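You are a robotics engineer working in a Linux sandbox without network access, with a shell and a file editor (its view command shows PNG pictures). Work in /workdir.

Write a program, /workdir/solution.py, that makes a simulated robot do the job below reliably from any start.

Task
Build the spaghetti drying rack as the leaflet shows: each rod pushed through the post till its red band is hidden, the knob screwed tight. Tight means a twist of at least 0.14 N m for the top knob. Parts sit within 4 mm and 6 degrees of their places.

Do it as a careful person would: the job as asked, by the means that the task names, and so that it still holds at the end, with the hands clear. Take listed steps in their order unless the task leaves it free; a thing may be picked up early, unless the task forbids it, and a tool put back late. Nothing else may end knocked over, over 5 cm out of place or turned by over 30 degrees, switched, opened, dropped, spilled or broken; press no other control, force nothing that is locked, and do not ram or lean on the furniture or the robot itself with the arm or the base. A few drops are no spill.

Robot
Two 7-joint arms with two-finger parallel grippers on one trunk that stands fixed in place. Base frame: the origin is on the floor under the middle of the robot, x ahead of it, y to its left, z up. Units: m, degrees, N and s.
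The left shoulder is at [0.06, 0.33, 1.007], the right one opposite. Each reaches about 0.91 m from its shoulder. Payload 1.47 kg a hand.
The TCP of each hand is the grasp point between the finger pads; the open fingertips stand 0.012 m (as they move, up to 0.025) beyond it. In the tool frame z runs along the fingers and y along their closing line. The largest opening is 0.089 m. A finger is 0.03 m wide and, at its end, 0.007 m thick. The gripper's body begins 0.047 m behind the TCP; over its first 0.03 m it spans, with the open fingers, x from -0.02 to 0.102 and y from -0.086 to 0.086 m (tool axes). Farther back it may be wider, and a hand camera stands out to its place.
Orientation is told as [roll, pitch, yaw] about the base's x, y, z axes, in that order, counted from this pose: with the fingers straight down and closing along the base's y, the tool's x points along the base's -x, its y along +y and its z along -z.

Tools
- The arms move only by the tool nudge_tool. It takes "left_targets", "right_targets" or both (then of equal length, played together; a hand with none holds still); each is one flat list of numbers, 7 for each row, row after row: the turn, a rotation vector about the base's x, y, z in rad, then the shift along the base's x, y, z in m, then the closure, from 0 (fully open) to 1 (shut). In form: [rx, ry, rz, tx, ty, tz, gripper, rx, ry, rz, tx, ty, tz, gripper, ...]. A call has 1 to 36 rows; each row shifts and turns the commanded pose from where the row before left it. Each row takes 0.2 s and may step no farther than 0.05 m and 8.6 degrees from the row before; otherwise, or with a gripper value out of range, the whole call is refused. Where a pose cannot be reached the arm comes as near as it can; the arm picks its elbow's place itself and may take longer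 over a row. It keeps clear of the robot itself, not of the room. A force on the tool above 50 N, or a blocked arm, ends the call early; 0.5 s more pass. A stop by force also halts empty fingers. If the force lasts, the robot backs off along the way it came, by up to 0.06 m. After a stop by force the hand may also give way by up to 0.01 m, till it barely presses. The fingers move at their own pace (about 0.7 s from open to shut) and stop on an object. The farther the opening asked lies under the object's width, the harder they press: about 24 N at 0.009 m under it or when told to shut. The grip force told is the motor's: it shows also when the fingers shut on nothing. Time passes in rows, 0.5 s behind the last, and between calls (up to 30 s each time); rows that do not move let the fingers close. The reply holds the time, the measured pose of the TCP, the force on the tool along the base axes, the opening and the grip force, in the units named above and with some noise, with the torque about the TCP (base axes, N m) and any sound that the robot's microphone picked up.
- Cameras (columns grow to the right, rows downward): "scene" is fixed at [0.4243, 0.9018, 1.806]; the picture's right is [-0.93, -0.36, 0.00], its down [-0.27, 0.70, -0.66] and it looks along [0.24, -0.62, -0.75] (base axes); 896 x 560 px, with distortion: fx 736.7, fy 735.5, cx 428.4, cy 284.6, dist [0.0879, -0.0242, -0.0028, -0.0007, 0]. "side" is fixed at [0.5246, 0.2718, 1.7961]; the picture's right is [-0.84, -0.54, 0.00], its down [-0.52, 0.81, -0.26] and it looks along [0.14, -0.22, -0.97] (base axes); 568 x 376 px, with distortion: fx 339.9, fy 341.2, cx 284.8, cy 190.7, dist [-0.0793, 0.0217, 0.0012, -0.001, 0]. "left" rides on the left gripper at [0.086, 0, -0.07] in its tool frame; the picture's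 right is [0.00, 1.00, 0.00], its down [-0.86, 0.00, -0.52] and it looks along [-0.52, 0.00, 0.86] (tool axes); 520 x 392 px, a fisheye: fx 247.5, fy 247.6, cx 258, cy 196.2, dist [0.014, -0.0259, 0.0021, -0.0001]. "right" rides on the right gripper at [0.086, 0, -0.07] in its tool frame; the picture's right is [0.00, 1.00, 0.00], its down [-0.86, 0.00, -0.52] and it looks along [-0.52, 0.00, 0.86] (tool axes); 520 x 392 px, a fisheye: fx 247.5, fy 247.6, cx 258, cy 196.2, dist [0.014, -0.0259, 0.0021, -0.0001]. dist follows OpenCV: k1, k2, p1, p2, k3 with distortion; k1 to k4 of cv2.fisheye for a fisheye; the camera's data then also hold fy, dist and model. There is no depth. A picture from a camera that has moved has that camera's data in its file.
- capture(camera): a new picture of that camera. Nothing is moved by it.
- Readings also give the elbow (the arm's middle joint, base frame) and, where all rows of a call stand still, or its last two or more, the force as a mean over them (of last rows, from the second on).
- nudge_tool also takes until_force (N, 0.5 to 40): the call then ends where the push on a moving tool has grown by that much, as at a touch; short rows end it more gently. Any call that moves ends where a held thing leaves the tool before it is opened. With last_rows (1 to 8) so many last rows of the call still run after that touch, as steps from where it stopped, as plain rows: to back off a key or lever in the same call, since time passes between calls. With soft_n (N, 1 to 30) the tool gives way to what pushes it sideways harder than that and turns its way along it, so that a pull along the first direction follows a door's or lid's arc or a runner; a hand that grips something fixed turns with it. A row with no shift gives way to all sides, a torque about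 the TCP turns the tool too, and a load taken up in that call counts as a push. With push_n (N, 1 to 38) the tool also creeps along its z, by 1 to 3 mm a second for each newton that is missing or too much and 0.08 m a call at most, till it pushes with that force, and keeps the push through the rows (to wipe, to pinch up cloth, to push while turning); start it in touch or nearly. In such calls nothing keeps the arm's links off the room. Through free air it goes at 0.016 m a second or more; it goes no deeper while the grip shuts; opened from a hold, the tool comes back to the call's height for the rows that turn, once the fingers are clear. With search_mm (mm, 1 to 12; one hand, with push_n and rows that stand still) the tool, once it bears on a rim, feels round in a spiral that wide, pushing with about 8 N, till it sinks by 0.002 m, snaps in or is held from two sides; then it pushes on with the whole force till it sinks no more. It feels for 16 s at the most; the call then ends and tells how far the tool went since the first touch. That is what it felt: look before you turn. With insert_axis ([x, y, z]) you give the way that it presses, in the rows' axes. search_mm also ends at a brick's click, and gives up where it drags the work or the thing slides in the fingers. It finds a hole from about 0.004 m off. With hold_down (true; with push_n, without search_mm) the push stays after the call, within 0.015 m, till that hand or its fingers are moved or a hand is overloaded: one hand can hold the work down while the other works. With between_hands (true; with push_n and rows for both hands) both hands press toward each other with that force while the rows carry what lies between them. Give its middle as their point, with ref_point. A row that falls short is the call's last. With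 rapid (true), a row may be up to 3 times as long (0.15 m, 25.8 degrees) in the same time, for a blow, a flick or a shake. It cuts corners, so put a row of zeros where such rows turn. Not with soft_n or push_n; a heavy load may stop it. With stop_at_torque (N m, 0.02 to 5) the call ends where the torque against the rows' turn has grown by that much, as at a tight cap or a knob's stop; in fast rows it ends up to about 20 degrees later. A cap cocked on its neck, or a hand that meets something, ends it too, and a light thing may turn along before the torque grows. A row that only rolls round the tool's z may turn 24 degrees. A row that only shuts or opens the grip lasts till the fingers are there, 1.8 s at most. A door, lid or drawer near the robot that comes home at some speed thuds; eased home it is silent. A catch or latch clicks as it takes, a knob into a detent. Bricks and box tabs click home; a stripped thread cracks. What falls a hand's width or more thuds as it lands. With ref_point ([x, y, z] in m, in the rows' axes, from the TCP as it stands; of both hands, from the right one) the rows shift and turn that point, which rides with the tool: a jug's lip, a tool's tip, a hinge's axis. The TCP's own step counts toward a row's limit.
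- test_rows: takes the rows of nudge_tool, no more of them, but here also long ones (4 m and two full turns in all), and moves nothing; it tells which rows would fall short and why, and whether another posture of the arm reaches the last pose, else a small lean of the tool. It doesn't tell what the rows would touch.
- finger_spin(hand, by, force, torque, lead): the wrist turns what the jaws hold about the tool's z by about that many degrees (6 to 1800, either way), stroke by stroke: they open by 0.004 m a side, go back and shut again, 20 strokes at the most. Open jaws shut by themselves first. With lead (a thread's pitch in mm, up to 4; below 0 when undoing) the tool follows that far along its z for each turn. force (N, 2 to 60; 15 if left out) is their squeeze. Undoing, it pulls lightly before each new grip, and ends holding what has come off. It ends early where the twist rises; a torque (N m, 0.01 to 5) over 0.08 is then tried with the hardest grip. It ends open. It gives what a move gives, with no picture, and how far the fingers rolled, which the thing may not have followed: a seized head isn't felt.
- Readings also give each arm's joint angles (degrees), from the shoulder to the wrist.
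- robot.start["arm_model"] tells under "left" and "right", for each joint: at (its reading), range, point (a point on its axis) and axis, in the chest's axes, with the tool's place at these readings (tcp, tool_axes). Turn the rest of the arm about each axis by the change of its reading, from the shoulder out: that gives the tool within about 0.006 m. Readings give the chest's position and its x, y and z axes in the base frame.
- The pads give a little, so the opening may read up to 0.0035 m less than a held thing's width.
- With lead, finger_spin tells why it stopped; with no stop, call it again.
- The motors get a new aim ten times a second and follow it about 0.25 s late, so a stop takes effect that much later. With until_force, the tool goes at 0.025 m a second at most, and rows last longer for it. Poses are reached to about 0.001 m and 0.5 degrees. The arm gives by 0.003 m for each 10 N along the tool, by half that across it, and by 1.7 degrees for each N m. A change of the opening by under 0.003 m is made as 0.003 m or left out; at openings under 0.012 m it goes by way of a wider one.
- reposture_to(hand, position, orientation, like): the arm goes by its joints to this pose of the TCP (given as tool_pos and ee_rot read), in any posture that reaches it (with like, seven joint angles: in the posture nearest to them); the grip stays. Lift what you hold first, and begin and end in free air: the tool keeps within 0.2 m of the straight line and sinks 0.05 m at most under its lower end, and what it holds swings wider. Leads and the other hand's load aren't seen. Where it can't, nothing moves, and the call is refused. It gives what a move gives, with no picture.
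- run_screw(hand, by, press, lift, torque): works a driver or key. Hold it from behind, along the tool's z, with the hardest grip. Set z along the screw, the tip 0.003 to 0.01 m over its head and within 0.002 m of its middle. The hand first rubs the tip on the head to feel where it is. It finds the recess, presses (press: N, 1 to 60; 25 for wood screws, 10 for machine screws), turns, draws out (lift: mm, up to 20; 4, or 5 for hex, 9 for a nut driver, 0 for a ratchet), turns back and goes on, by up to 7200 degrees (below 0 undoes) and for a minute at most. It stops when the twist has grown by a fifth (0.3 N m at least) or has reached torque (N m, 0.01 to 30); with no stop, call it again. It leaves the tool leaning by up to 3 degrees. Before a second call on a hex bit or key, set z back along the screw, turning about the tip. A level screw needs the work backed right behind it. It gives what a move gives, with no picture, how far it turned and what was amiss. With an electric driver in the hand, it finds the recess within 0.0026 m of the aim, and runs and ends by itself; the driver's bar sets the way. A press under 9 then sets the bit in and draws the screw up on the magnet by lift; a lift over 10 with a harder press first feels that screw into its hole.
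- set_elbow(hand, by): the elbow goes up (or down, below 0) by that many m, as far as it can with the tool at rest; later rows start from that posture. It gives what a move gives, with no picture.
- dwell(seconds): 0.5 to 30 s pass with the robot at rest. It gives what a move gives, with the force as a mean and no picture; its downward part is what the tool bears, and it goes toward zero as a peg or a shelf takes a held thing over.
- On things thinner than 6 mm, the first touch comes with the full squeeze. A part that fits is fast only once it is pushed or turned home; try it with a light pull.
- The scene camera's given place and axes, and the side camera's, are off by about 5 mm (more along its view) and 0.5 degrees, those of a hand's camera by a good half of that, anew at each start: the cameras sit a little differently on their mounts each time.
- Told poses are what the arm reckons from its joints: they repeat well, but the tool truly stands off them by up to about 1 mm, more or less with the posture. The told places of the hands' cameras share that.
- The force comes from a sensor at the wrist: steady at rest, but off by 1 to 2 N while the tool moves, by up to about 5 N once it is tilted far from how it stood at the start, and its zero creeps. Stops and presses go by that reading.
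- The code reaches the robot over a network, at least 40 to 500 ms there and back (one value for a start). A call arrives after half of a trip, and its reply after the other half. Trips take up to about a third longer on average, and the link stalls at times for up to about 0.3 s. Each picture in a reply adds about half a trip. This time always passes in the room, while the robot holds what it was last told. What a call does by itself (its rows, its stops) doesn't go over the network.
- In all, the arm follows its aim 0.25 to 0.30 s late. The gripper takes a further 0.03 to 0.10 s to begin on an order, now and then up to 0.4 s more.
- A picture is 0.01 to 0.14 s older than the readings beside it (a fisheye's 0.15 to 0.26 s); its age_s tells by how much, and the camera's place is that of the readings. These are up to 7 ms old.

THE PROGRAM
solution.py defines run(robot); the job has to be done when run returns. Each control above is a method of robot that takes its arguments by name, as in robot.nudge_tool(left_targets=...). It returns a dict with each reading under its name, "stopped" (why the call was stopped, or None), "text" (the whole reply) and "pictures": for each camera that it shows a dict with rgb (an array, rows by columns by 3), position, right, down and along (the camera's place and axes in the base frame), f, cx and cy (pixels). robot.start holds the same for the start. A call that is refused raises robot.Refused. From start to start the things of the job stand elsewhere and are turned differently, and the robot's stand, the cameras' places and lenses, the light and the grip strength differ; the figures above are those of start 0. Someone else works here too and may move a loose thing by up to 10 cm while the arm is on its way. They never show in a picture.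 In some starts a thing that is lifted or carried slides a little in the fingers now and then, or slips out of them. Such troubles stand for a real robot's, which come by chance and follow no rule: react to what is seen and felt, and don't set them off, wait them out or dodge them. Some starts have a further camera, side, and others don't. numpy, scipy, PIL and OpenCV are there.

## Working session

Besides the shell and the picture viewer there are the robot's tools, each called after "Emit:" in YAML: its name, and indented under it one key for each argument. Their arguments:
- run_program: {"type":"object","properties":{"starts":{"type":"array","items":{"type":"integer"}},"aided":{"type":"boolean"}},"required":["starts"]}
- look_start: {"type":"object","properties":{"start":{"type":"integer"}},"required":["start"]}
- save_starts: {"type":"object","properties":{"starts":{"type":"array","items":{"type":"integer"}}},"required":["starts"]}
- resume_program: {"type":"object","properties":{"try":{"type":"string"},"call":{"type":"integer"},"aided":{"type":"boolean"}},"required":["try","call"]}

Start 0 reads:
time_s: 0.0
left_tool_pos: [0.4257, 0.1821, 1.0229]
left_ee_rot: [0.0, 0.0, 0.0]
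left_contact_force: [0.0, 0.0, 0.0]
left_wrist_torque: [0.0, 0.0, 0.0]
left_width: 0.0888
left_gripper_force: 0.0
left_joint angles: [38.9, -16.9, -14.9, 124.4, -4.5, 72.0, -154.0]
left_elbow: [0.0402, 0.363, 1.3021]
right_tool_pos: [0.445, -0.216, 1.0653]
right_ee_rot: [0.1, -0.1, 0.0]
right_contact_force: [0.0, 0.0, 0.0]
right_wrist_torque: [0.0, 0.0, 0.0]
right_width: 0.0888
right_gripper_force: 0.1
right_joint angles: [98.7, -41.5, -58.5, 114.1, -34.5, 90.5, -132.4]
right_elbow: [0.1301, -0.495, 1.2449]
chest position: [0.0, -0.0001, 1.0069]
chest axes: [[1.0, -0.0004, 0.0], [0.0004, 1.0, 0.0], [0.0, 0.0, 1.0]]
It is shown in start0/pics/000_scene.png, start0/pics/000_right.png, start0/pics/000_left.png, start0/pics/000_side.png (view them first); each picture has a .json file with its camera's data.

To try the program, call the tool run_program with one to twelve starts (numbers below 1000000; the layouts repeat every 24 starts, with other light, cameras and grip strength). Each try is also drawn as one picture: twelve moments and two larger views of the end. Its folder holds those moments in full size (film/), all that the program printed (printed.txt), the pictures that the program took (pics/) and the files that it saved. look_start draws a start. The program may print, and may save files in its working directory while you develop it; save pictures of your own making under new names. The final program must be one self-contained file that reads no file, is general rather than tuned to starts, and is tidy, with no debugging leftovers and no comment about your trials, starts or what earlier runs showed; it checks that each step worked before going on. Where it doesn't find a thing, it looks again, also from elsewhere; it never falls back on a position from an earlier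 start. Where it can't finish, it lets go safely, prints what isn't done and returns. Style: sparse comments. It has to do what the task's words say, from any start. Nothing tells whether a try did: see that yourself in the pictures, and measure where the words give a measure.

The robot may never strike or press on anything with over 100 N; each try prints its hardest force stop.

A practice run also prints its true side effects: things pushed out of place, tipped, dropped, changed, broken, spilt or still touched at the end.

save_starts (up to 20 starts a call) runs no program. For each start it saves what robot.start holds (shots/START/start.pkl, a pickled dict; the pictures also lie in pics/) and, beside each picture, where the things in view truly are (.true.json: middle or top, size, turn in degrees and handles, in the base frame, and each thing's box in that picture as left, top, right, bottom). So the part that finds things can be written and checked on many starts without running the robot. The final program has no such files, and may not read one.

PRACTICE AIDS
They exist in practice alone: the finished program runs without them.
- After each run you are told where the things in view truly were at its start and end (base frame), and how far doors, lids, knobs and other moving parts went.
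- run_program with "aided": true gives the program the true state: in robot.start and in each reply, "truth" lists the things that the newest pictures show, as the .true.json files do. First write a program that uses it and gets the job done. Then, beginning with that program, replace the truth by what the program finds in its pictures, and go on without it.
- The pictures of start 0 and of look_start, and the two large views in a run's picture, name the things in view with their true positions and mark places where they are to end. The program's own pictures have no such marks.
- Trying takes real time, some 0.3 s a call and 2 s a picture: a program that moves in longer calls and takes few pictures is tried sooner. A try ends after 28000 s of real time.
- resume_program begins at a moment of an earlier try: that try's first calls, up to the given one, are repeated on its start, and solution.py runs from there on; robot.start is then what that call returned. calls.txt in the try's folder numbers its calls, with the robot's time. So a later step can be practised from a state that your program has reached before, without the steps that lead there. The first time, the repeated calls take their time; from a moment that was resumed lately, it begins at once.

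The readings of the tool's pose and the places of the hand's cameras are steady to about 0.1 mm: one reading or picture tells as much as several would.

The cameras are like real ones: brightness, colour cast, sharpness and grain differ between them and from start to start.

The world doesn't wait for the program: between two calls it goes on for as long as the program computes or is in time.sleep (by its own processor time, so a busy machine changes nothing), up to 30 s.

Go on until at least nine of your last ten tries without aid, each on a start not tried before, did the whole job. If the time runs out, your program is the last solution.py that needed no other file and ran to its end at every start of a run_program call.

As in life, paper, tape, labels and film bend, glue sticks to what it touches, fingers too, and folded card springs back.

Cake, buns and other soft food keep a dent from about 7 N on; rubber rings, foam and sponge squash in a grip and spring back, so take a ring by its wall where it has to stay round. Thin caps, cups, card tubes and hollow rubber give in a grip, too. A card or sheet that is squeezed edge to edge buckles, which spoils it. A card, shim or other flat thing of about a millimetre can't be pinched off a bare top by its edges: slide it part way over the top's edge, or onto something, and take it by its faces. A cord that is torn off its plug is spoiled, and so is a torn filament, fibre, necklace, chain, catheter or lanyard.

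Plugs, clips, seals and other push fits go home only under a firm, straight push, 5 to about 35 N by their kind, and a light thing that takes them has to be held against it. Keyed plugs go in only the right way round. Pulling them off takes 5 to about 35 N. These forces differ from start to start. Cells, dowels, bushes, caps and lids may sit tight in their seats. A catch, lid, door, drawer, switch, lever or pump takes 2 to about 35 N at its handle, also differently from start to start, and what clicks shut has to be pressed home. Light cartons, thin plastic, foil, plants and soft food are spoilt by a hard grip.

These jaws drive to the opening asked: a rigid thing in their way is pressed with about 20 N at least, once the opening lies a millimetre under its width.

```bash
cd /workdir; ls -laR . | head -50; cat start0/pics/*.json; nproc; free -g; python3 -c "import cv2, scipy, numpy; print(cv2.__version__, scipy.__version__, numpy.__version__)"
```

```text
.:
total 16
drwxr-xr-x  4 agent agent 4096 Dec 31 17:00 .
drwxr-xr-x 22 root  root  4096 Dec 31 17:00 ..
drwxr-xr-x  2 agent agent 4096 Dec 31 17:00 pics
drwxr-xr-x  3 agent agent 4096 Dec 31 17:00 start0

./pics:
total 8
drwxr-xr-x 2 agent agent 4096 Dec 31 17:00 .
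drwxr-xr-x 4 agent agent 4096 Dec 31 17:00 ..

./start0:
total 12
drwxr-xr-x 3 agent agent 4096 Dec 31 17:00 .
drwxr-xr-x 4 agent agent 4096 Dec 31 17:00 ..
drwxr-xr-x 2 agent agent 4096 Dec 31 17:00 pics

./start0/pics:
total 1756
drwxr-xr-x 2 agent agent   4096 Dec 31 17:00 .
drwxr-xr-x 3 agent agent   4096 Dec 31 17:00 ..
-rw-r--r-- 1 agent agent    268 Jan  1  1970 000_left.json
-rw-r--r-- 1 agent agent 283259 Jan  1  1970 000_left.png
-rw-r--r-- 1 agent agent    269 Jan  1  1970 000_right.json
-rw-r--r-- 1 agent agent 306303 Jan  1  1970 000_right.png
-rw-r--r-- 1 agent agent    278 Jan  1  1970 000_scene.json
-rw-r--r-- 1 agent agent 790840 Jan  1  1970 000_scene.png
-rw-r--r-- 1 agent agent    276 Jan  1  1970 000_side.json
-rw-r--r-- 1 agent agent 381760 Jan  1  1970 000_side.png
{"position": [0.34, 0.183, 1.0929], "right": [0.0001, 1.0, 0.0007], "down": [0.8552, -0.0005, 0.5184], "along": [0.5184, 0.0006, -0.8552], "f": 247.5, "cx": 258.0, "cy": 196.2, "fy": 247.6, "dist": [0.014, -0.0259, 0.0021, -0.0001], "model": "fisheye", "age_s": 0.228}{"position": [0.3583, -0.2151, 1.1345], "right": [-0.0003, 1.0, 0.0019], "down": [0.8542, -0.0008, 0.52], "along": [0.52, 0.0017, -0.8542], "f": 247.5, "cx": 258.0, "cy": 196.2, "fy": 247.6, "dist": [0.014, -0.0259, 0.0021, -0.0001], "model": "fisheye", "age_s": 0.179}{"position": [0.4243, 0.9018, 1.806], "right": [-0.9334, -0.3589, 0.0], "down": [-0.2699, 0.7019, -0.6591], "along": [0.2366, -0.6152, -0.7521], "f": 736.7, "cx": 428.4, "cy": 284.6, "fy": 735.5, "dist": [0.0879, -0.0242, -0.0028, -0.0007, 0], "model": "radial", "age_s": 0.108}{"position": [0.5246, 0.2718, 1.7961], "right": [-0.8404, -0.5419, 0.0], "down": [-0.5236, 0.812, -0.2579], "along": [0.1398, -0.2168, -0.9662], "f": 339.9, "cx": 284.8, "cy": 190.7, "fy":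 341.2, "dist": [-0.0793, 0.0217, 0.0012, -0.001, 0], "model": "radial", "age_s": 0.113}2
               total        used        free      shared  buff/cache   available
Mem:               3           0           3           0           0           3
Swap:              0           0           0
4.12.0 1.16.1 2.3.5
```

View /workdir/start0/pics/000_scene.png

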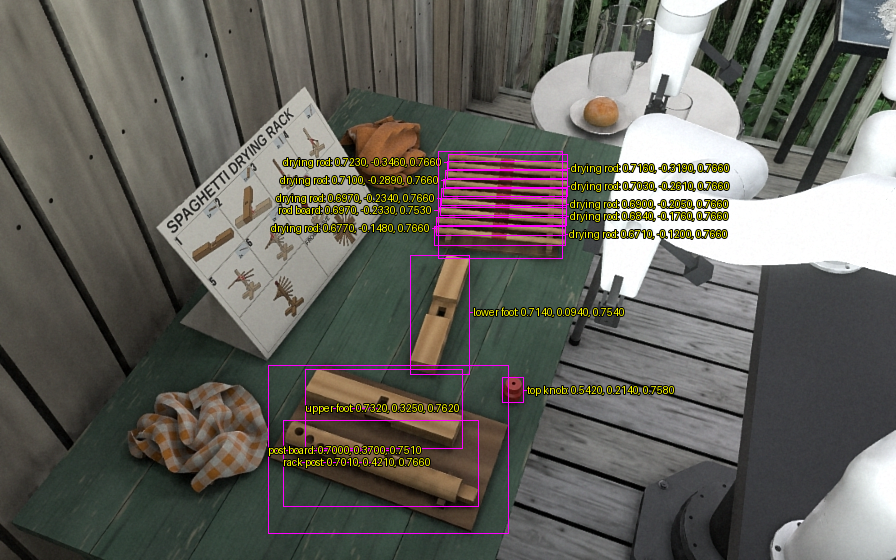

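View /workdir/start0/pics/000_right.png

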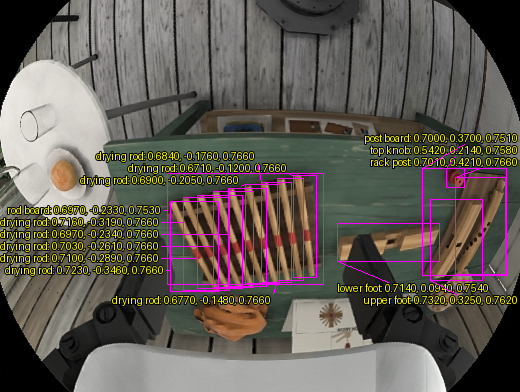

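View /workdir/start0/pics/000_left.png

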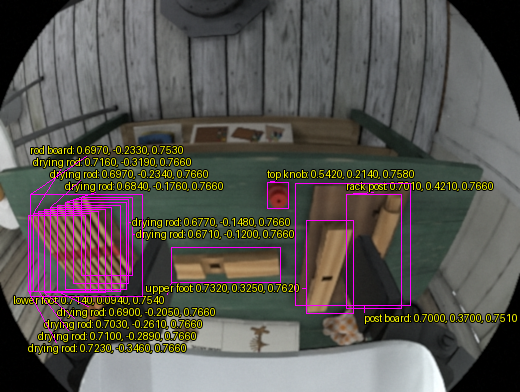

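View /workdir/start0/pics/000_side.png

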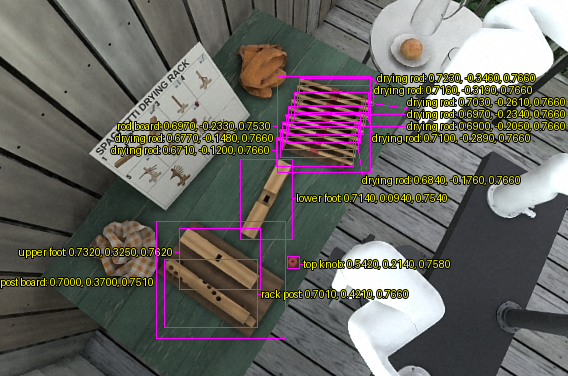

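Emit:
save_starts:
  starts: [0,1,2,3,4,5,6,7,8,9,10,11,12,13,14,15,16,17,18,19]

```text
shots/0: start.pkl, pics/000_scene.true.json, pics/000_right.true.json, pics/000_left.true.json, pics/000_side.true.json
shots/1: start.pkl, pics/000_scene.true.json, pics/000_right.true.json, pics/000_left.true.json, pics/000_side.true.json
shots/2: start.pkl, pics/000_scene.true.json, pics/000_right.true.json, pics/000_left.true.json, pics/000_side.true.json
shots/3: start.pkl, pics/000_scene.true.json, pics/000_right.true.json, pics/000_left.true.json, pics/000_side.true.json
shots/4: start.pkl, pics/000_scene.true.json, pics/000_right.true.json, pics/000_left.true.json, pics/000_side.true.json
shots/5: start.pkl, pics/000_scene.true.json, pics/000_right.true.json, pics/000_left.true.json, pics/000_side.true.json
shots/6: start.pkl, pics/000_scene.true.json, pics/000_right.true.json, pics/000_left.true.json, pics/000_side.true.json
shots/7: start.pkl, pics/000_scene.true.json, pics/000_right.true.json, pics/000_left.true.json, pics/000_side.true.json
shots/8: start.pkl, pics/000_scene.true.json, pics/000_right.true.json, pics/000_left.true.json, pics/000_side.true.json
shots/9: start.pkl, pics/000_scene.true.json, pics/000_right.true.json, pics/000_left.true.json, pics/000_side.true.json
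shots/10: start.pkl, pics/000_scene.true.json, pics/000_right.true.json, pics/000_left.true.json, pics/000_side.true.json
shots/11: start.pkl, pics/000_scene.true.json, pics/000_right.true.json, pics/000_left.true.json, pics/000_side.true.json
shots/12: start.pkl, pics/000_scene.true.json, pics/000_right.true.json, pics/000_left.true.json, pics/000_side.true.json
shots/13: start.pkl, pics/000_scene.true.json, pics/000_right.true.json, pics/000_left.true.json, pics/000_side.true.json
shots/14: start.pkl, pics/000_scene.true.json, pics/000_right.true.json, pics/000_left.true.json, pics/000_side.true.json
shots/15: start.pkl, pics/000_scene.true.json, pics/000_right.true.json, pics/000_left.true.json, pics/000_side.true.json
shots/16: start.pkl, pics/000_scene.true.json, pics/000_right.true.json, pics/000_left.true.json, pics/000_side.true.json
shots/17: start.pkl, pics/000_scene.true.json, pics/000_right.true.json, pics/000_left.true.json, pics/000_side.true.json
shots/18: start.pkl, pics/000_scene.true.json, pics/000_right.true.json, pics/000_left.true.json, pics/000_side.true.json
shots/19: start.pkl, pics/000_scene.true.json, pics/000_right.true.json, pics/000_left.true.json, pics/000_side.true.json
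```

```bash
cd /workdir; ls shots shots/0 shots/0/pics; cat shots/0/pics/*scene*.true.json; python3 -c "
import pickle
d=pickle.load(open('shots/0/start.pkl','rb'))
for k,v in d.items():
    if k=='pictures': print(k,{a:{x:(y if x!='rgb' else y.shape) for x,y in b.items()} for a,b in v.items()})
    else: print(k,repr(v))
"
```

```text
shots:
0
1
10
11
12
13
14
15
16
17
18
19
2
3
4
5
6
7
8
9

shots/0:
pics
start.pkl

shots/0/pics:
000_left.json
000_left.png
000_left.true.json
000_right.json
000_right.png
000_right.true.json
000_scene.json
000_scene.png
000_scene.true.json
000_side.json
000_side.png
000_side.true.json
{"time_s": 0.0, "things": [{"name": "lower foot", "centre": [0.714, 0.094, 0.754], "size": [0.26, 0.046, 0.028], "yaw": -84.0, "tilt": 0, "foot_top_z": [0.74, 0.768], "box": [410, 255, 469, 374]}, {"name": "upper foot", "centre": [0.732, 0.325, 0.762], "size": [0.26, 0.046, 0.028], "yaw": 0.0, "tilt": 0, "foot_top_z": [0.748, 0.776], "box": [305, 369, 462, 448]}, {"name": "rack post", "centre": [0.701, 0.421, 0.766], "size": [0.036, 0.036, 0.323], "yaw": -90.0, "tilt": 90, "foot_top_z": [0.747, 0.785], "box": [283, 420, 478, 506]}, {"name": "drying rod", "centre": [0.671, -0.12, 0.766], "size": [0.26, 0.012, 0.012], "yaw": 13.0, "tilt": 8, "foot_top_z": [0.759, 0.773], "box": [434, 226, 565, 245]}, {"name": "drying rod", "centre": [0.677, -0.148, 0.766], "size": [0.26, 0.012, 0.012], "yaw": 13.0, "tilt": 8, "foot_top_z": [0.759, 0.773], "box": [436, 217, 565, 235]}, {"name": "drying rod", "centre": [0.684, -0.176, 0.766], "size": [0.26, 0.012, 0.012], "yaw": 13.0, "tilt": 8, "foot_top_z": [0.759, 0.773], "box": [438, 207, 566, 225]}, {"name": "drying rod", "centre": [0.69, -0.205, 0.766], "size": [0.26, 0.012, 0.012], "yaw": 13.0, "tilt": 8, "foot_top_z":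 [0.759, 0.773], "box": [440, 198, 566, 215]}, {"name": "drying rod", "centre": [0.697, -0.234, 0.766], "size": [0.26, 0.012, 0.012], "yaw": 13.0, "tilt": 8, "foot_top_z": [0.759, 0.773], "box": [441, 188, 566, 205]}, {"name": "drying rod", "centre": [0.703, -0.261, 0.766], "size": [0.26, 0.012, 0.012], "yaw": 13.0, "tilt": 8, "foot_top_z": [0.759, 0.773], "box": [443, 179, 567, 196]}, {"name": "drying rod", "centre": [0.71, -0.289, 0.766], "size": [0.26, 0.012, 0.012], "yaw": 13.0, "tilt": 8, "foot_top_z": [0.759, 0.773], "box": [445, 170, 567, 187]}, {"name": "drying rod", "centre": [0.716, -0.319, 0.766], "size": [0.26, 0.012, 0.012], "yaw": 13.0, "tilt": 8, "foot_top_z": [0.759, 0.773], "box": [447, 161, 567, 178]}, {"name": "drying rod", "centre": [0.723, -0.346, 0.766], "size": [0.26, 0.012, 0.012], "yaw": 13.0, "tilt": 8, "foot_top_z": [0.759, 0.773], "box": [448, 154, 567, 169]}, {"name": "top knob", "centre": [0.542, 0.214, 0.758], "size": [0.034, 0.034, 0.037], "yaw": 117.0, "tilt": 180, "foot_top_z": [0.74, 0.777], "box": [502, 377, 523, 402]}, {"name": "rod board", "centre": [0.697, -0.233, 0.753], "size": [0.28, 0.24, 0.026], "yaw": -77.0, "tilt": 0, "foot_top_z": [0.74, 0.766], "box": [438, 151, 562, 258]}, {"name": "post board", "centre": [0.7, 0.37, 0.751], "size": [0.19, 0.34, 0.022], "yaw": -90.0, "tilt": 0, "foot_top_z": [0.74, 0.762], "box": [268, 365, 508, 533]}]}stopped None
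text 'time_s: 0.0\nleft_tool_pos: [0.4257, 0.1821, 1.0229]\nleft_ee_rot: [0.0, 0.0, 0.0]\nleft_contact_force: [0.0, 0.0, 0.0]\nleft_wrist_torque: [0.0, 0.0, 0.0]\nleft_width: 0.0888\nleft_gripper_force: 0.0\nleft_joint angles: [38.9, -16.9, -14.9, 124.4, -4.5, 72.0, -154.0]\nleft_elbow: [0.0402, 0.363, 1.3021]\nright_tool_pos: [0.445, -0.216, 1.0653]\nright_ee_rot: [0.1, -0.1, 0.0]\nright_contact_force: [0.0, 0.0, 0.0]\nright_wrist_torque: [0.0, 0.0, 0.0]\nright_width: 0.0888\nright_gripper_force: 0.1\nright_joint angles: [98.7, -41.5, -58.5, 114.1, -34.5, 90.5, -132.4]\nright_elbow: [0.1301, -0.495, 1.2449]\nchest position: [0.0, -0.0001, 1.0069]\nchest axes: [[1.0, -0.0004, 0.0], [0.0004, 1.0, 0.0], [0.0, 0.0, 1.0]]'
time_s 0.0
left_tool_pos [0.4257, 0.1821, 1.0229]
left_ee_rot [0.0, 0.0, 0.0]
left_contact_force [0.0, 0.0, 0.0]
left_wrist_torque [0.0, 0.0, 0.0]
left_width 0.0888
left_gripper_force 0.0
left_joint angles [38.9, -16.9, -14.9, 124.4, -4.5, 72.0, -154.0]
left_elbow [0.0402, 0.363, 1.3021]
right_tool_pos [0.445, -0.216, 1.0653]
right_ee_rot [0.1, -0.1, 0.0]
right_contact_force [0.0, 0.0, 0.0]
right_wrist_torque [0.0, 0.0, 0.0]
right_width 0.0888
right_gripper_force 0.1
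right_joint angles [98.7, -41.5, -58.5, 114.1, -34.5, 90.5, -132.4]
right_elbow [0.1301, -0.495, 1.2449]
chest position [0.0, -0.0001, 1.0069]
chest axes [[1.0, -0.0004, 0.0], [0.0004, 1.0, 0.0], [0.0, 0.0, 1.0]]
pictures {'scene': {'position': array([0.4243, 0.9018, 1.806 ]), 'right': array([-0.9334, -0.3589,  0.    ]), 'down': array([-0.2699,  0.7019, -0.6591]), 'along': array([ 0.2366, -0.6152, -0.7521]), 'f': 736.7, 'cx': 428.4, 'cy': 284.6, 'fy': 735.5, 'dist': array([ 0.0879, -0.0242, -0.0028, -0.0007,  0.    ]), 'model': 'radial', 'age_s': 0.108, 'rgb': (560, 896, 3)}, 'right': {'position': array([ 0.3583, -0.2151,  1.1345]), 'right': array([-3.0e-04,  1.0e+00,  1.9e-03]), 'down': array([ 8.542e-01, -8.000e-04,  5.200e-01]), 'along': array([ 0.52  ,  0.0017, -0.8542]), 'f': 247.5, 'cx': 258.0, 'cy': 196.2, 'fy': 247.6, 'dist': array([ 0.014 , -0.0259,  0.0021, -0.0001]), 'model': 'fisheye', 'age_s': 0.179, 'rgb': (392, 520, 3)}, 'left': {'position': array([0.34  , 0.183 , 1.0929]), 'right': array([1.e-04, 1.e+00, 7.e-04]), 'down': array([ 8.552e-01, -5.000e-04,  5.184e-01]), 'along': array([ 5.184e-01,  6.000e-04, -8.552e-01]), 'f': 247.5, 'cx': 258.0, 'cy': 196.2, 'fy': 247.6, 'dist': array([ 0.014 , -0.0259,  0.0021, -0.0001]), 'model': 'fisheye', 'age_s': 0.228, 'rgb': (392, 520, 3)}, 'side': {'position': array([0.5246, 0.2718, 1.7961]), 'right': array([-0.8404, -0.5419,  0.    ]), 'down': array([-0.5236,  0.812 , -0.2579]), 'along': array([ 0.1398, -0.2168, -0.9662]), 'f': 339.9, 'cx': 284.8, 'cy': 190.7, 'fy': 341.2, 'dist': array([-0.0793,  0.0217,  0.0012, -0.001 ,  0.    ]), 'model': 'radial', 'age_s': 0.113, 'rgb': (376, 568, 3)}}
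arm_model {'left': {'at': [38.89, -16.85, -14.92, 124.37, -4.5, 71.97, -154.02], 'range': [[-175.0, 175.0], [-116.0, 118.0], [-175.0, 175.0], [-3.0, 181.0], [-175.0, 175.0], [-95.0, 178.0], [-175.0, 175.0]], 'point': [[0.06, 0.33, 0.0], [0.06, 0.33, 0.0], [-0.0061, 0.3833, 0.2804], [0.0402, 0.3634, 0.2951], [0.3571, 0.2157, 0.2628], [0.3571, 0.2157, 0.2628], [0.4255, 0.1824, 0.1658]], 'axis': [[0.0, 0.0, -1.0], [0.6278, 0.7784, 0.0], [0.2257, -0.182, -0.957], [0.4148, 0.9069, -0.0747], [-0.855, 0.4165, 0.309], [0.4379, 0.899, 0.0], [-0.0004, 0.0002, 1.0]], 'slides': [False, False, False, False, False, False, False], 'tcp': [0.4256, 0.1824, 0.016], 'tool_axes': [[-1.0, -0.0002, -0.0004], [-0.0002, 1.0, -0.0002], [0.0004, -0.0002, -1.0]]}, 'right': {'at': [98.71, -41.53, -58.5, 114.12, -34.49, 90.46, -132.43], 'range': [[-175.0, 175.0], [-116.0, 118.0], [-175.0, 175.0], [-3.0, 181.0], [-175.0, 175.0], [-95.0, 178.0], [-175.0, 175.0]], 'point': [[0.06, -0.33, 0.0], [0.06, -0.33, 0.0], [0.0894, -0.522, 0.2193], [0.1306, -0.495, 0.2375], [0.3934, -0.2721, 0.305], [0.3934, -0.2721, 0.305], [0.4449, -0.2158, 0.2081]], 'axis': [[0.0, 0.0, 1.0], [-0.9885, -0.1514, 0.0], [0.1004, -0.6554, 0.7486], [-0.613, 0.5519, 0.5654], [0.6742, 0.7384, 0.0103], [-0.7385, 0.6743, -0.001], [0.0023, 0.001, -1.0]], 'slides': [False, False, False, False, False, False, False], 'tcp': [0.4452, -0.2157, 0.0583], 'tool_axes': [[-1.0, -0.0006, -0.0023], [-0.0006, 1.0, 0.001], [0.0023, 0.001, -1.0]]}}
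```

Emit:
save_starts:
  starts: [20,21,22,23,24,25,26,27,28,29,30,31,32,33,34,35,36,37,38,39]

```text
shots/20: start.pkl, pics/000_scene.true.json, pics/000_right.true.json, pics/000_left.true.json, pics/000_side.true.json
shots/21: start.pkl, pics/000_scene.true.json, pics/000_right.true.json, pics/000_left.true.json, pics/000_side.true.json
shots/22: start.pkl, pics/000_scene.true.json, pics/000_right.true.json, pics/000_left.true.json, pics/000_side.true.json
shots/23: start.pkl, pics/000_scene.true.json, pics/000_right.true.json, pics/000_left.true.json, pics/000_side.true.json
shots/24: start.pkl, pics/000_scene.true.json, pics/000_right.true.json, pics/000_left.true.json, pics/000_side.true.json
shots/25: start.pkl, pics/000_scene.true.json, pics/000_right.true.json, pics/000_left.true.json, pics/000_side.true.json
shots/26: start.pkl, pics/000_scene.true.json, pics/000_right.true.json, pics/000_left.true.json, pics/000_side.true.json
shots/27: start.pkl, pics/000_scene.true.json, pics/000_right.true.json, pics/000_left.true.json, pics/000_side.true.json
shots/28: start.pkl, pics/000_scene.true.json, pics/000_right.true.json, pics/000_left.true.json, pics/000_side.true.json
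shots/29: start.pkl, pics/000_scene.true.json, pics/000_right.true.json, pics/000_left.true.json, pics/000_side.true.json
shots/30: start.pkl, pics/000_scene.true.json, pics/000_right.true.json, pics/000_left.true.json, pics/000_side.true.json
shots/31: start.pkl, pics/000_scene.true.json, pics/000_right.true.json, pics/000_left.true.json, pics/000_side.true.json
shots/32: start.pkl, pics/000_scene.true.json, pics/000_right.true.json, pics/000_left.true.json, pics/000_side.true.json
shots/33: start.pkl, pics/000_scene.true.json, pics/000_right.true.json, pics/000_left.true.json, pics/000_side.true.json
shots/34: start.pkl, pics/000_scene.true.json, pics/000_right.true.json, pics/000_left.true.json, pics/000_side.true.json
shots/35: start.pkl, pics/000_scene.true.json, pics/000_right.true.json, pics/000_left.true.json, pics/000_side.true.json
shots/36: start.pkl, pics/000_scene.true.json, pics/000_right.true.json, pics/000_left.true.json, pics/000_side.true.json
shots/37: start.pkl, pics/000_scene.true.json, pics/000_right.true.json, pics/000_left.true.json, pics/000_side.true.json
shots/38: start.pkl, pics/000_scene.true.json, pics/000_right.true.json, pics/000_left.true.json, pics/000_side.true.json
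shots/39: start.pkl, pics/000_scene.true.json, pics/000_right.true.json, pics/000_left.true.json, pics/000_side.true.json
```

```bash
cd /workdir; mkdir -p dev/v; cat > dev/mont.py <<'E'
import pickle,cv2,numpy as np,sys
def S(i): return pickle.load(open(f'/workdir/shots/{i}/start.pkl','rb'))
for b in range(0,24,6):
    ims=[S(i)['pictures']['scene']['rgb'][:,:,::-1].copy() for i in range(b,b+6)]
    ims=[cv2.resize(x,(896,560)) for x in ims]
    for i,x in enumerate(ims): cv2.putText(x,str(b+i),(10,30),0,1,(0,255,255),2)
    cv2.imwrite(f'/workdir/dev/v/m{b}.png',np.vstack([np.hstack(ims[k:k+2]) for k in (0,2,4)]))
E
python3 dev/mont.py; python3 - <<'E'
import json,pickle
for i in range(40):
    d=pickle.load(open(f'/workdir/shots/{i}/start.pkl','rb'))
    T={}
    for c in d['pictures']:
        for t in json.load(open(f'/workdir/shots/{i}/pics/000_{c}.true.json'))['things']:
            T[(t['name'],tuple(t['centre']))]=t
    print(i,{c:p['rgb'].shape[:2] for c,p in d['pictures'].items()},d['pictures']['scene']['position'],d['pictures']['scene']['f'],d['left_tool_pos'],d['right_tool_pos'],d['chest position'])
    n=0
    for (k,_),t in T.items():
        if k=='drying rod':
            n+=1
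            if n>1: continue
        print('   ',k,t['centre'],t['size'],t['yaw'],t['tilt'],t['foot_top_z'])
    print('    nrods',n)
    if i>=11: break
E
```

```text
0 {'scene': (560, 896), 'right': (392, 520), 'left': (392, 520), 'side': (376, 568)} [0.4243 0.9018 1.806 ] 736.7 [0.4257, 0.1821, 1.0229] [0.445, -0.216, 1.0653] [0.0, -0.0001, 1.0069]
    lower foot [0.714, 0.094, 0.754] [0.26, 0.046, 0.028] -84.0 0 [0.74, 0.768]
    upper foot [0.732, 0.325, 0.762] [0.26, 0.046, 0.028] 0.0 0 [0.748, 0.776]
    rack post [0.701, 0.421, 0.766] [0.036, 0.036, 0.323] -90.0 90 [0.747, 0.785]
    drying rod [0.671, -0.12, 0.766] [0.26, 0.012, 0.012] 13.0 8 [0.759, 0.773]
    top knob [0.542, 0.214, 0.758] [0.034, 0.034, 0.037] 117.0 180 [0.74, 0.777]
    rod board [0.697, -0.233, 0.753] [0.28, 0.24, 0.026] -77.0 0 [0.74, 0.766]
    post board [0.7, 0.37, 0.751] [0.19, 0.34, 0.022] -90.0 0 [0.74, 0.762]
    nrods 9
1 {'scene': (560, 896), 'right': (392, 520), 'left': (392, 520), 'side': (376, 568)} [0.5145 0.6153 1.7031] 560.3 [0.3639, 0.1441, 1.0937] [0.3498, -0.6063, 1.0108] [-0.0, -0.0, 1.0069]
    lower foot [0.726, 0.092, 0.754] [0.26, 0.046, 0.028] -91.0 0 [0.74, 0.768]
    upper foot [0.761, 0.287, 0.762] [0.26, 0.046, 0.028] -11.0 0 [0.748, 0.776]
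    rack post [0.701, 0.421, 0.766] [0.036, 0.036, 0.323] -90.0 90 [0.747, 0.785]
    drying rod [0.72, -0.084, 0.766] [0.26, 0.012, 0.012] -3.0 8 [0.759, 0.773]
    top knob [0.551, 0.281, 0.766] [0.034, 0.034, 0.037] 70.0 0 [0.748, 0.785]
    tumbler [0.416, -0.764, 0.674] [0.08, 0.078, 0.092] 180.0 0 [0.628, 0.72]Traceback (most recent call last):
  File "<stdin>", line 14, in <module>
KeyError: 'size'
```

```bash
cd /workdir; ls dev/v; python3 - <<'E'
import json,pickle
for i in range(24):
    d=pickle.load(open(f'/workdir/shots/{i}/start.pkl','rb'))
    T={}
    for c in d['pictures']:
        for t in json.load(open(f'/workdir/shots/{i}/pics/000_{c}.true.json'))['things']:
            if 'centre' in t: T[(t['name'],tuple(t['centre']))]=t
    print(i,list(d['pictures']),d['pictures']['scene']['position'],d['pictures']['scene']['f'],d['left_tool_pos'],d['right_tool_pos'],d['chest position'])
    n=0;s='   '
    for (k,_),t in T.items():
        if k=='drying rod':
            n+=1
            if n>1: continue
        if k in ('lower foot','upper foot','rack post','drying rod','top knob','rod board','post board'):
            s+=f" {k}:{t['centre']} y{t.get('yaw'):.0f} t{t.get('tilt')};"
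        else: s+=f" <{k} {t['centre']}>"
    print(s,'nrods',n)
E
```

```text
m0.png
m12.png
m18.png
m6.png
0 ['scene', 'right', 'left', 'side'] [0.4243 0.9018 1.806 ] 736.7 [0.4257, 0.1821, 1.0229] [0.445, -0.216, 1.0653] [0.0, -0.0001, 1.0069]
    lower foot:[0.714, 0.094, 0.754] y-84 t0; upper foot:[0.732, 0.325, 0.762] y0 t0; rack post:[0.701, 0.421, 0.766] y-90 t90; drying rod:[0.671, -0.12, 0.766] y13 t8; top knob:[0.542, 0.214, 0.758] y117 t180; rod board:[0.697, -0.233, 0.753] y-77 t0; post board:[0.7, 0.37, 0.751] y-90 t0; nrods 9
1 ['scene', 'right', 'left', 'side'] [0.5145 0.6153 1.7031] 560.3 [0.3639, 0.1441, 1.0937] [0.3498, -0.6063, 1.0108] [-0.0, -0.0, 1.0069]
    lower foot:[0.726, 0.092, 0.754] y-91 t0; upper foot:[0.761, 0.287, 0.762] y-11 t0; rack post:[0.701, 0.421, 0.766] y-90 t90; drying rod:[0.72, -0.084, 0.766] y-3 t8; top knob:[0.551, 0.281, 0.766] y70 t0; <tumbler [0.416, -0.764, 0.674]> <bread roll [0.586, -0.749, 0.658]> nrods 9
2 ['scene', 'right', 'left', 'side'] [0.4685 0.6069 1.7175] 566.6 [0.4162, 0.2031, 1.0273] [0.3488, -0.608, 1.0281] [0.0, -0.0001, 1.0071]
    lower foot:[0.719, 0.102, 0.754] y-101 t0; upper foot:[0.722, 0.329, 0.762] y1 t0; rack post:[0.689, 0.425, 0.766] y-89 t90; drying rod:[0.721, -0.115, 0.766] y-18 t8; top knob:[0.547, 0.326, 0.766] y-179 t0; <tumbler [0.416, -0.764, 0.674]> post board:[0.689, 0.373, 0.751] y-89 t0; nrods 9
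3 ['scene', 'right', 'left', 'side'] [ 0.3333 -0.91    1.5066] 760.0 [0.4184, 0.1982, 1.0251] [0.3471, -0.6092, 0.9926] [0.0001, 0.0001, 1.007]
    lower foot:[0.735, 0.121, 0.754] y-75 t0; upper foot:[0.726, 0.328, 0.762] y3 t0; rack post:[0.69, 0.423, 0.766] y-87 t90; drying rod:[0.742, -0.136, 0.766] y-11 t8; top knob:[0.524, 0.339, 0.766] y123 t0; <tumbler [0.416, -0.764, 0.674]> post board:[0.692, 0.372, 0.751] y-87 t0; <bread roll [0.586, -0.749, 0.658]> nrods 9
4 ['scene', 'right', 'left', 'side'] [0.5504 0.7323 1.5294] 531.5 [0.4146, 0.205, 1.0762] [0.4921, -0.2051, 0.9978] [-0.0001, 0.0001, 1.007]
    lower foot:[0.704, 0.117, 0.754] y-111 t0; upper foot:[0.732, 0.325, 0.762] y0 t0; rack post:[0.701, 0.421, 0.766] y-90 t90; drying rod:[0.632, -0.151, 0.766] y15 t8; top knob:[0.534, 0.354, 0.766] y-74 t0; rod board:[0.662, -0.264, 0.753] y-75 t0; nrods 9
5 ['scene', 'right', 'left', 'side'] [0.4963 0.682  1.547 ] 591.7 [0.4411, 0.1406, 1.0248] [0.3064, -0.6453, 1.0533] [-0.0001, -0.0001, 1.007]
    lower foot:[0.737, -0.006, 0.754] y-111 t0; upper foot:[0.73, 0.224, 0.762] y-1 t0; rack post:[0.701, 0.321, 0.766] y-91 t90; drying rod:[0.733, -0.22, 0.766] y-13 t8; top knob:[0.564, 0.27, 0.766] y159 t0; post board:[0.7, 0.27, 0.751] y-91 t0; nrods 9
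6 ['scene', 'right', 'left', 'side'] [0.5167 0.7458 1.4239] 563.1 [0.4386, 0.1465, 1.0332] [0.3822, -0.2613, 1.0944] [-0.0001, 0.0002, 1.007]
    lower foot:[0.727, 0.044, 0.754] y-85 t0; upper foot:[0.729, 0.27, 0.762] y1 t0; rack post:[0.695, 0.366, 0.766] y-89 t90; drying rod:[0.728, -0.159, 0.766] y-2 t8; top knob:[0.547, 0.225, 0.766] y170 t0; post board:[0.696, 0.314, 0.751] y-89 t0; nrods 9
7 ['scene', 'right', 'left', 'side'] [ 0.4619 -0.6805  1.518 ] 590.6 [0.4479, 0.1168, 0.9873] [0.4447, -0.2726, 1.0333] [-0.0, 0.0, 1.0067]
    lower foot:[0.708, 0.097, 0.754] y-71 t0; upper foot:[0.732, 0.325, 0.762] y0 t0; rack post:[0.701, 0.421, 0.766] y-90 t90; drying rod:[0.669, -0.147, 0.766] y18 t8; top knob:[0.544, 0.208, 0.758] y51 t180; rod board:[0.705, -0.258, 0.753] y-72 t0; post board:[0.7, 0.37, 0.751] y-90 t0; nrods 9
8 ['scene', 'right', 'left', 'side'] [ 0.4726 -0.5745  1.6402] 571.4 [0.4771, 0.1247, 1.0266] [0.3998, -0.2327, 1.087] [-0.0, 0.0, 1.0072]
    lower foot:[0.766, 0.075, 0.754] y-89 t0; upper foot:[0.782, 0.275, 0.762] y0 t0; rack post:[0.751, 0.371, 0.766] y-90 t90; drying rod:[0.748, -0.166, 0.766] y-13 t8; top knob:[0.607, 0.165, 0.758] y-42 t180; post board:[0.75, 0.32, 0.751] y-90 t0; nrods 9
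9 ['scene', 'right', 'left', 'side'] [0.4423 0.7056 1.517 ] 567.6 [0.3707, 0.1265, 1.0844] [0.4395, -0.1475, 1.0571] [-0.0001, 0.0001, 1.0071]
    lower foot:[0.733, 0.104, 0.754] y-107 t0; upper foot:[0.732, 0.325, 0.762] y0 t0; rack post:[0.701, 0.421, 0.766] y-90 t90; drying rod:[0.654, -0.099, 0.766] y0 t8; top knob:[0.531, 0.334, 0.766] y-174 t0; rod board:[0.655, -0.216, 0.753] y-90 t0; nrods 9
10 ['scene', 'right', 'left', 'side'] [ 0.1484 -0.56    1.7693] 747.8 [0.4403, 0.1425, 1.0459] [0.3068, -0.6453, 1.0661] [-0.0, -0.0001, 1.0069]
    lower foot:[0.732, 0.002, 0.754] y-90 t0; upper foot:[0.732, 0.225, 0.762] y0 t0; rack post:[0.701, 0.321, 0.766] y-90 t90; drying rod:[0.638, -0.217, 0.766] y11 t8; top knob:[0.567, 0.27, 0.766] y-83 t0; post board:[0.7, 0.27, 0.751] y-90 t0; nrods 9
11 ['scene', 'right', 'left', 'side'] [0.4794 0.6441 1.6019] 533.1 [0.4417, 0.1374, 0.993] [0.4868, -0.2723, 1.0262] [0.0, -0.0001, 1.007]
    lower foot:[0.717, 0.087, 0.754] y-82 t0; upper foot:[0.732, 0.325, 0.762] y0 t0; rack post:[0.701, 0.421, 0.766] y-90 t90; drying rod:[0.661, -0.12, 0.766] y5 t8; top knob:[0.548, 0.335, 0.766] y127 t0; rod board:[0.671, -0.236, 0.753] y-85 t0; post board:[0.7, 0.37, 0.751] y-90 t0; nrods 9
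12 ['scene', 'right', 'left', 'side'] [0.2652 0.6879 1.9043] 759.1 [0.4306, 0.17, 1.0238] [0.4346, -0.2766, 1.0361] [-0.0, 0.0001, 1.0069]
    lower foot:[0.733, 0.045, 0.754] y-96 t0; upper foot:[0.727, 0.271, 0.762] y2 t0; rack post:[0.692, 0.366, 0.766] y-88 t90; drying rod:[0.631, -0.163, 0.766] y12 t8; top knob:[0.536, 0.219, 0.766] y-78 t0; rod board:[0.656, -0.277, 0.753] y-78 t0; post board:[0.693, 0.315, 0.751] y-88 t0; nrods 9
13 ['scene', 'right', 'left', 'side'] [0.297  0.7924 1.5233] 603.6 [0.3559, 0.1634, 1.0943] [0.4769, -0.6338, 1.015] [0.0001, -0.0001, 1.0069]
    lower foot:[0.732, 0.181, 0.754] y-94 t0; upper foot:[0.788, 0.399, 0.762] y16 t0; rack post:[0.701, 0.521, 0.766] y-90 t90; drying rod:[0.718, -0.002, 0.766] y3 t8; top knob:[0.54, 0.41, 0.766] y-80 t0; <tumbler [0.416, -0.664, 0.674]> <bread roll [0.586, -0.649, 0.658]> <bread plate [0.586, -0.649, 0.638]> nrods 9
14 ['scene', 'right', 'left', 'side'] [ 0.2842 -0.8433  1.621 ] 754.3 [0.4324, 0.1651, 1.0215] [0.3227, -0.6333, 1.0634] [0.0001, -0.0, 1.0071]
    lower foot:[0.713, 0.05, 0.754] y-101 t0; upper foot:[0.722, 0.273, 0.762] y1 t0; rack post:[0.688, 0.368, 0.766] y-89 t90; drying rod:[0.686, -0.176, 0.766] y-5 t8; top knob:[0.523, 0.254, 0.766] y-136 t0; post board:[0.689, 0.317, 0.751] y-89 t0; nrods 9
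15 ['scene', 'right', 'left', 'side'] [0.4862 0.7504 1.5544] 547.5 [0.4069, 0.22, 1.0393] [0.4559, -0.6611, 0.9885] [-0.0002, 0.0001, 1.0069]
    lower foot:[0.729, 0.141, 0.754] y-94 t0; upper foot:[0.776, 0.336, 0.762] y-176 t0; rack post:[0.691, 0.463, 0.766] y-91 t90; drying rod:[0.731, -0.04, 0.766] y3 t8; top knob:[0.554, 0.322, 0.766] y46 t0; <tumbler [0.416, -0.714, 0.674]> <bread roll [0.586, -0.699, 0.658]> <bread plate [0.586, -0.699, 0.638]> nrods 9
16 ['scene', 'right', 'left', 'side'] [ 0.4044 -0.8808  1.5812] 760.0 [0.4869, 0.2198, 0.9952] [0.3494, -0.607, 1.042] [-0.0, -0.0, 1.0069]
    lower foot:[0.74, 0.105, 0.754] y-62 t0; upper foot:[0.723, 0.327, 0.762] y1 t0; rack post:[0.69, 0.423, 0.766] y-89 t90; drying rod:[0.687, -0.097, 0.766] y-2 t8; top knob:[0.551, 0.287, 0.766] y139 t0; post board:[0.69, 0.372, 0.751] y-89 t0; <tumbler [0.416, -0.764, 0.674]> nrods 9
17 ['scene', 'right', 'left', 'side'] [0.5039 1.0327 1.6973] 760.0 [0.4336, 0.1617, 1.0422] [0.5561, -0.2942, 0.9927] [0.0001, 0.0, 1.007]
    lower foot:[0.715, 0.098, 0.754] y-79 t0; upper foot:[0.717, 0.326, 0.762] y-5 t0; rack post:[0.694, 0.425, 0.766] y-95 t90; drying rod:[0.738, -0.114, 0.766] y-5 t8; top knob:[0.522, 0.231, 0.758] y113 t180; rod board:[0.728, -0.231, 0.753] y-95 t0; post board:[0.689, 0.374, 0.751] y-95 t0; nrods 9
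18 ['scene', 'right', 'left', 'side'] [ 0.4512 -0.7407  1.3833] 615.9 [0.4429, 0.1354, 0.997] [0.4119, -0.211, 1.0729] [-0.0, 0.0001, 1.0069]
    lower foot:[0.719, 0.084, 0.754] y-106 t0; upper foot:[0.732, 0.325, 0.762] y0 t0; rack post:[0.701, 0.421, 0.766] y-90 t90; drying rod:[0.7, -0.123, 0.766] y3 t8; top knob:[0.821, 0.224, 0.757] y150 t92; post board:[0.7, 0.37, 0.751] y-90 t0; rod board:[0.707, -0.24, 0.753] y-87 t0; nrods 9
19 ['scene', 'right', 'left', 'side'] [0.5151 0.6097 1.7404] 585.2 [0.4082, 0.2178, 1.0272] [0.3555, -0.6002, 1.0916] [0.0001, -0.0001, 1.0069]
    lower foot:[0.767, 0.124, 0.754] y-97 t0; upper foot:[0.782, 0.325, 0.762] y0 t0; rack post:[0.75, 0.421, 0.766] y-90 t90; drying rod:[0.696, -0.097, 0.766] y3 t8; top knob:[0.605, 0.348, 0.766] y157 t0; nrods 9
20 ['scene', 'right', 'left', 'side'] [ 0.5082 -0.5821  1.6035] 582.8 [0.4427, 0.1353, 1.0081] [0.4304, -0.1707, 1.0529] [-0.0001, 0.0003, 1.0072]
    lower foot:[0.739, 0.092, 0.754] y-88 t0; upper foot:[0.732, 0.325, 0.762] y0 t0; rack post:[0.701, 0.421, 0.766] y-90 t90; drying rod:[0.669, -0.135, 0.766] y10 t8; top knob:[0.546, 0.208, 0.758] y14 t180; rod board:[0.689, -0.25, 0.753] y-80 t0; post board:[0.7, 0.37, 0.751] y-90 t0; nrods 9
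21 ['scene', 'right', 'left', 'side'] [ 0.2281 -0.5584  1.8049] 760.0 [0.4019, 0.2288, 1.0618] [0.4472, -0.6715, 1.03] [0.0001, 0.0001, 1.007]
    lower foot:[0.73, 0.128, 0.754] y-86 t0; upper foot:[0.752, 0.373, 0.762] y177 t0; rack post:[0.698, 0.467, 0.766] y-91 t90; drying rod:[0.703, -0.095, 0.766] y-3 t8; top knob:[0.556, 0.407, 0.766] y-20 t0; <tumbler [0.416, -0.714, 0.674]> <bread roll [0.586, -0.699, 0.658]> <bread plate [0.586, -0.699, 0.638]> nrods 9
22 ['scene', 'right', 'left', 'side'] [0.4111 0.6486 1.655 ] 563.7 [0.4398, 0.1447, 0.9912] [0.3501, -0.6063, 1.0272] [0.0, -0.0001, 1.0068]
    lower foot:[0.715, 0.098, 0.754] y-90 t0; upper foot:[0.732, 0.325, 0.762] y0 t0; rack post:[0.701, 0.421, 0.766] y-90 t90; drying rod:[0.707, -0.115, 0.766] y-18 t8; top knob:[0.555, 0.357, 0.766] y123 t0; <tumbler [0.416, -0.764, 0.674]> post board:[0.7, 0.37, 0.751] y-90 t0; nrods 9
23 ['scene', 'right', 'left', 'side'] [0.4061 0.7284 1.95  ] 728.4 [0.4331, 0.1628, 1.0424] [0.4345, -0.1607, 1.0444] [-0.0002, -0.0, 1.0071]
    lower foot:[0.715, 0.121, 0.754] y-111 t0; upper foot:[0.732, 0.325, 0.762] y0 t0; rack post:[0.701, 0.421, 0.766] y-90 t90; drying rod:[0.669, -0.117, 0.766] y5 t8; top knob:[0.557, 0.325, 0.766] y180 t0; rod board:[0.678, -0.233, 0.753] y-85 t0; nrods 9
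```

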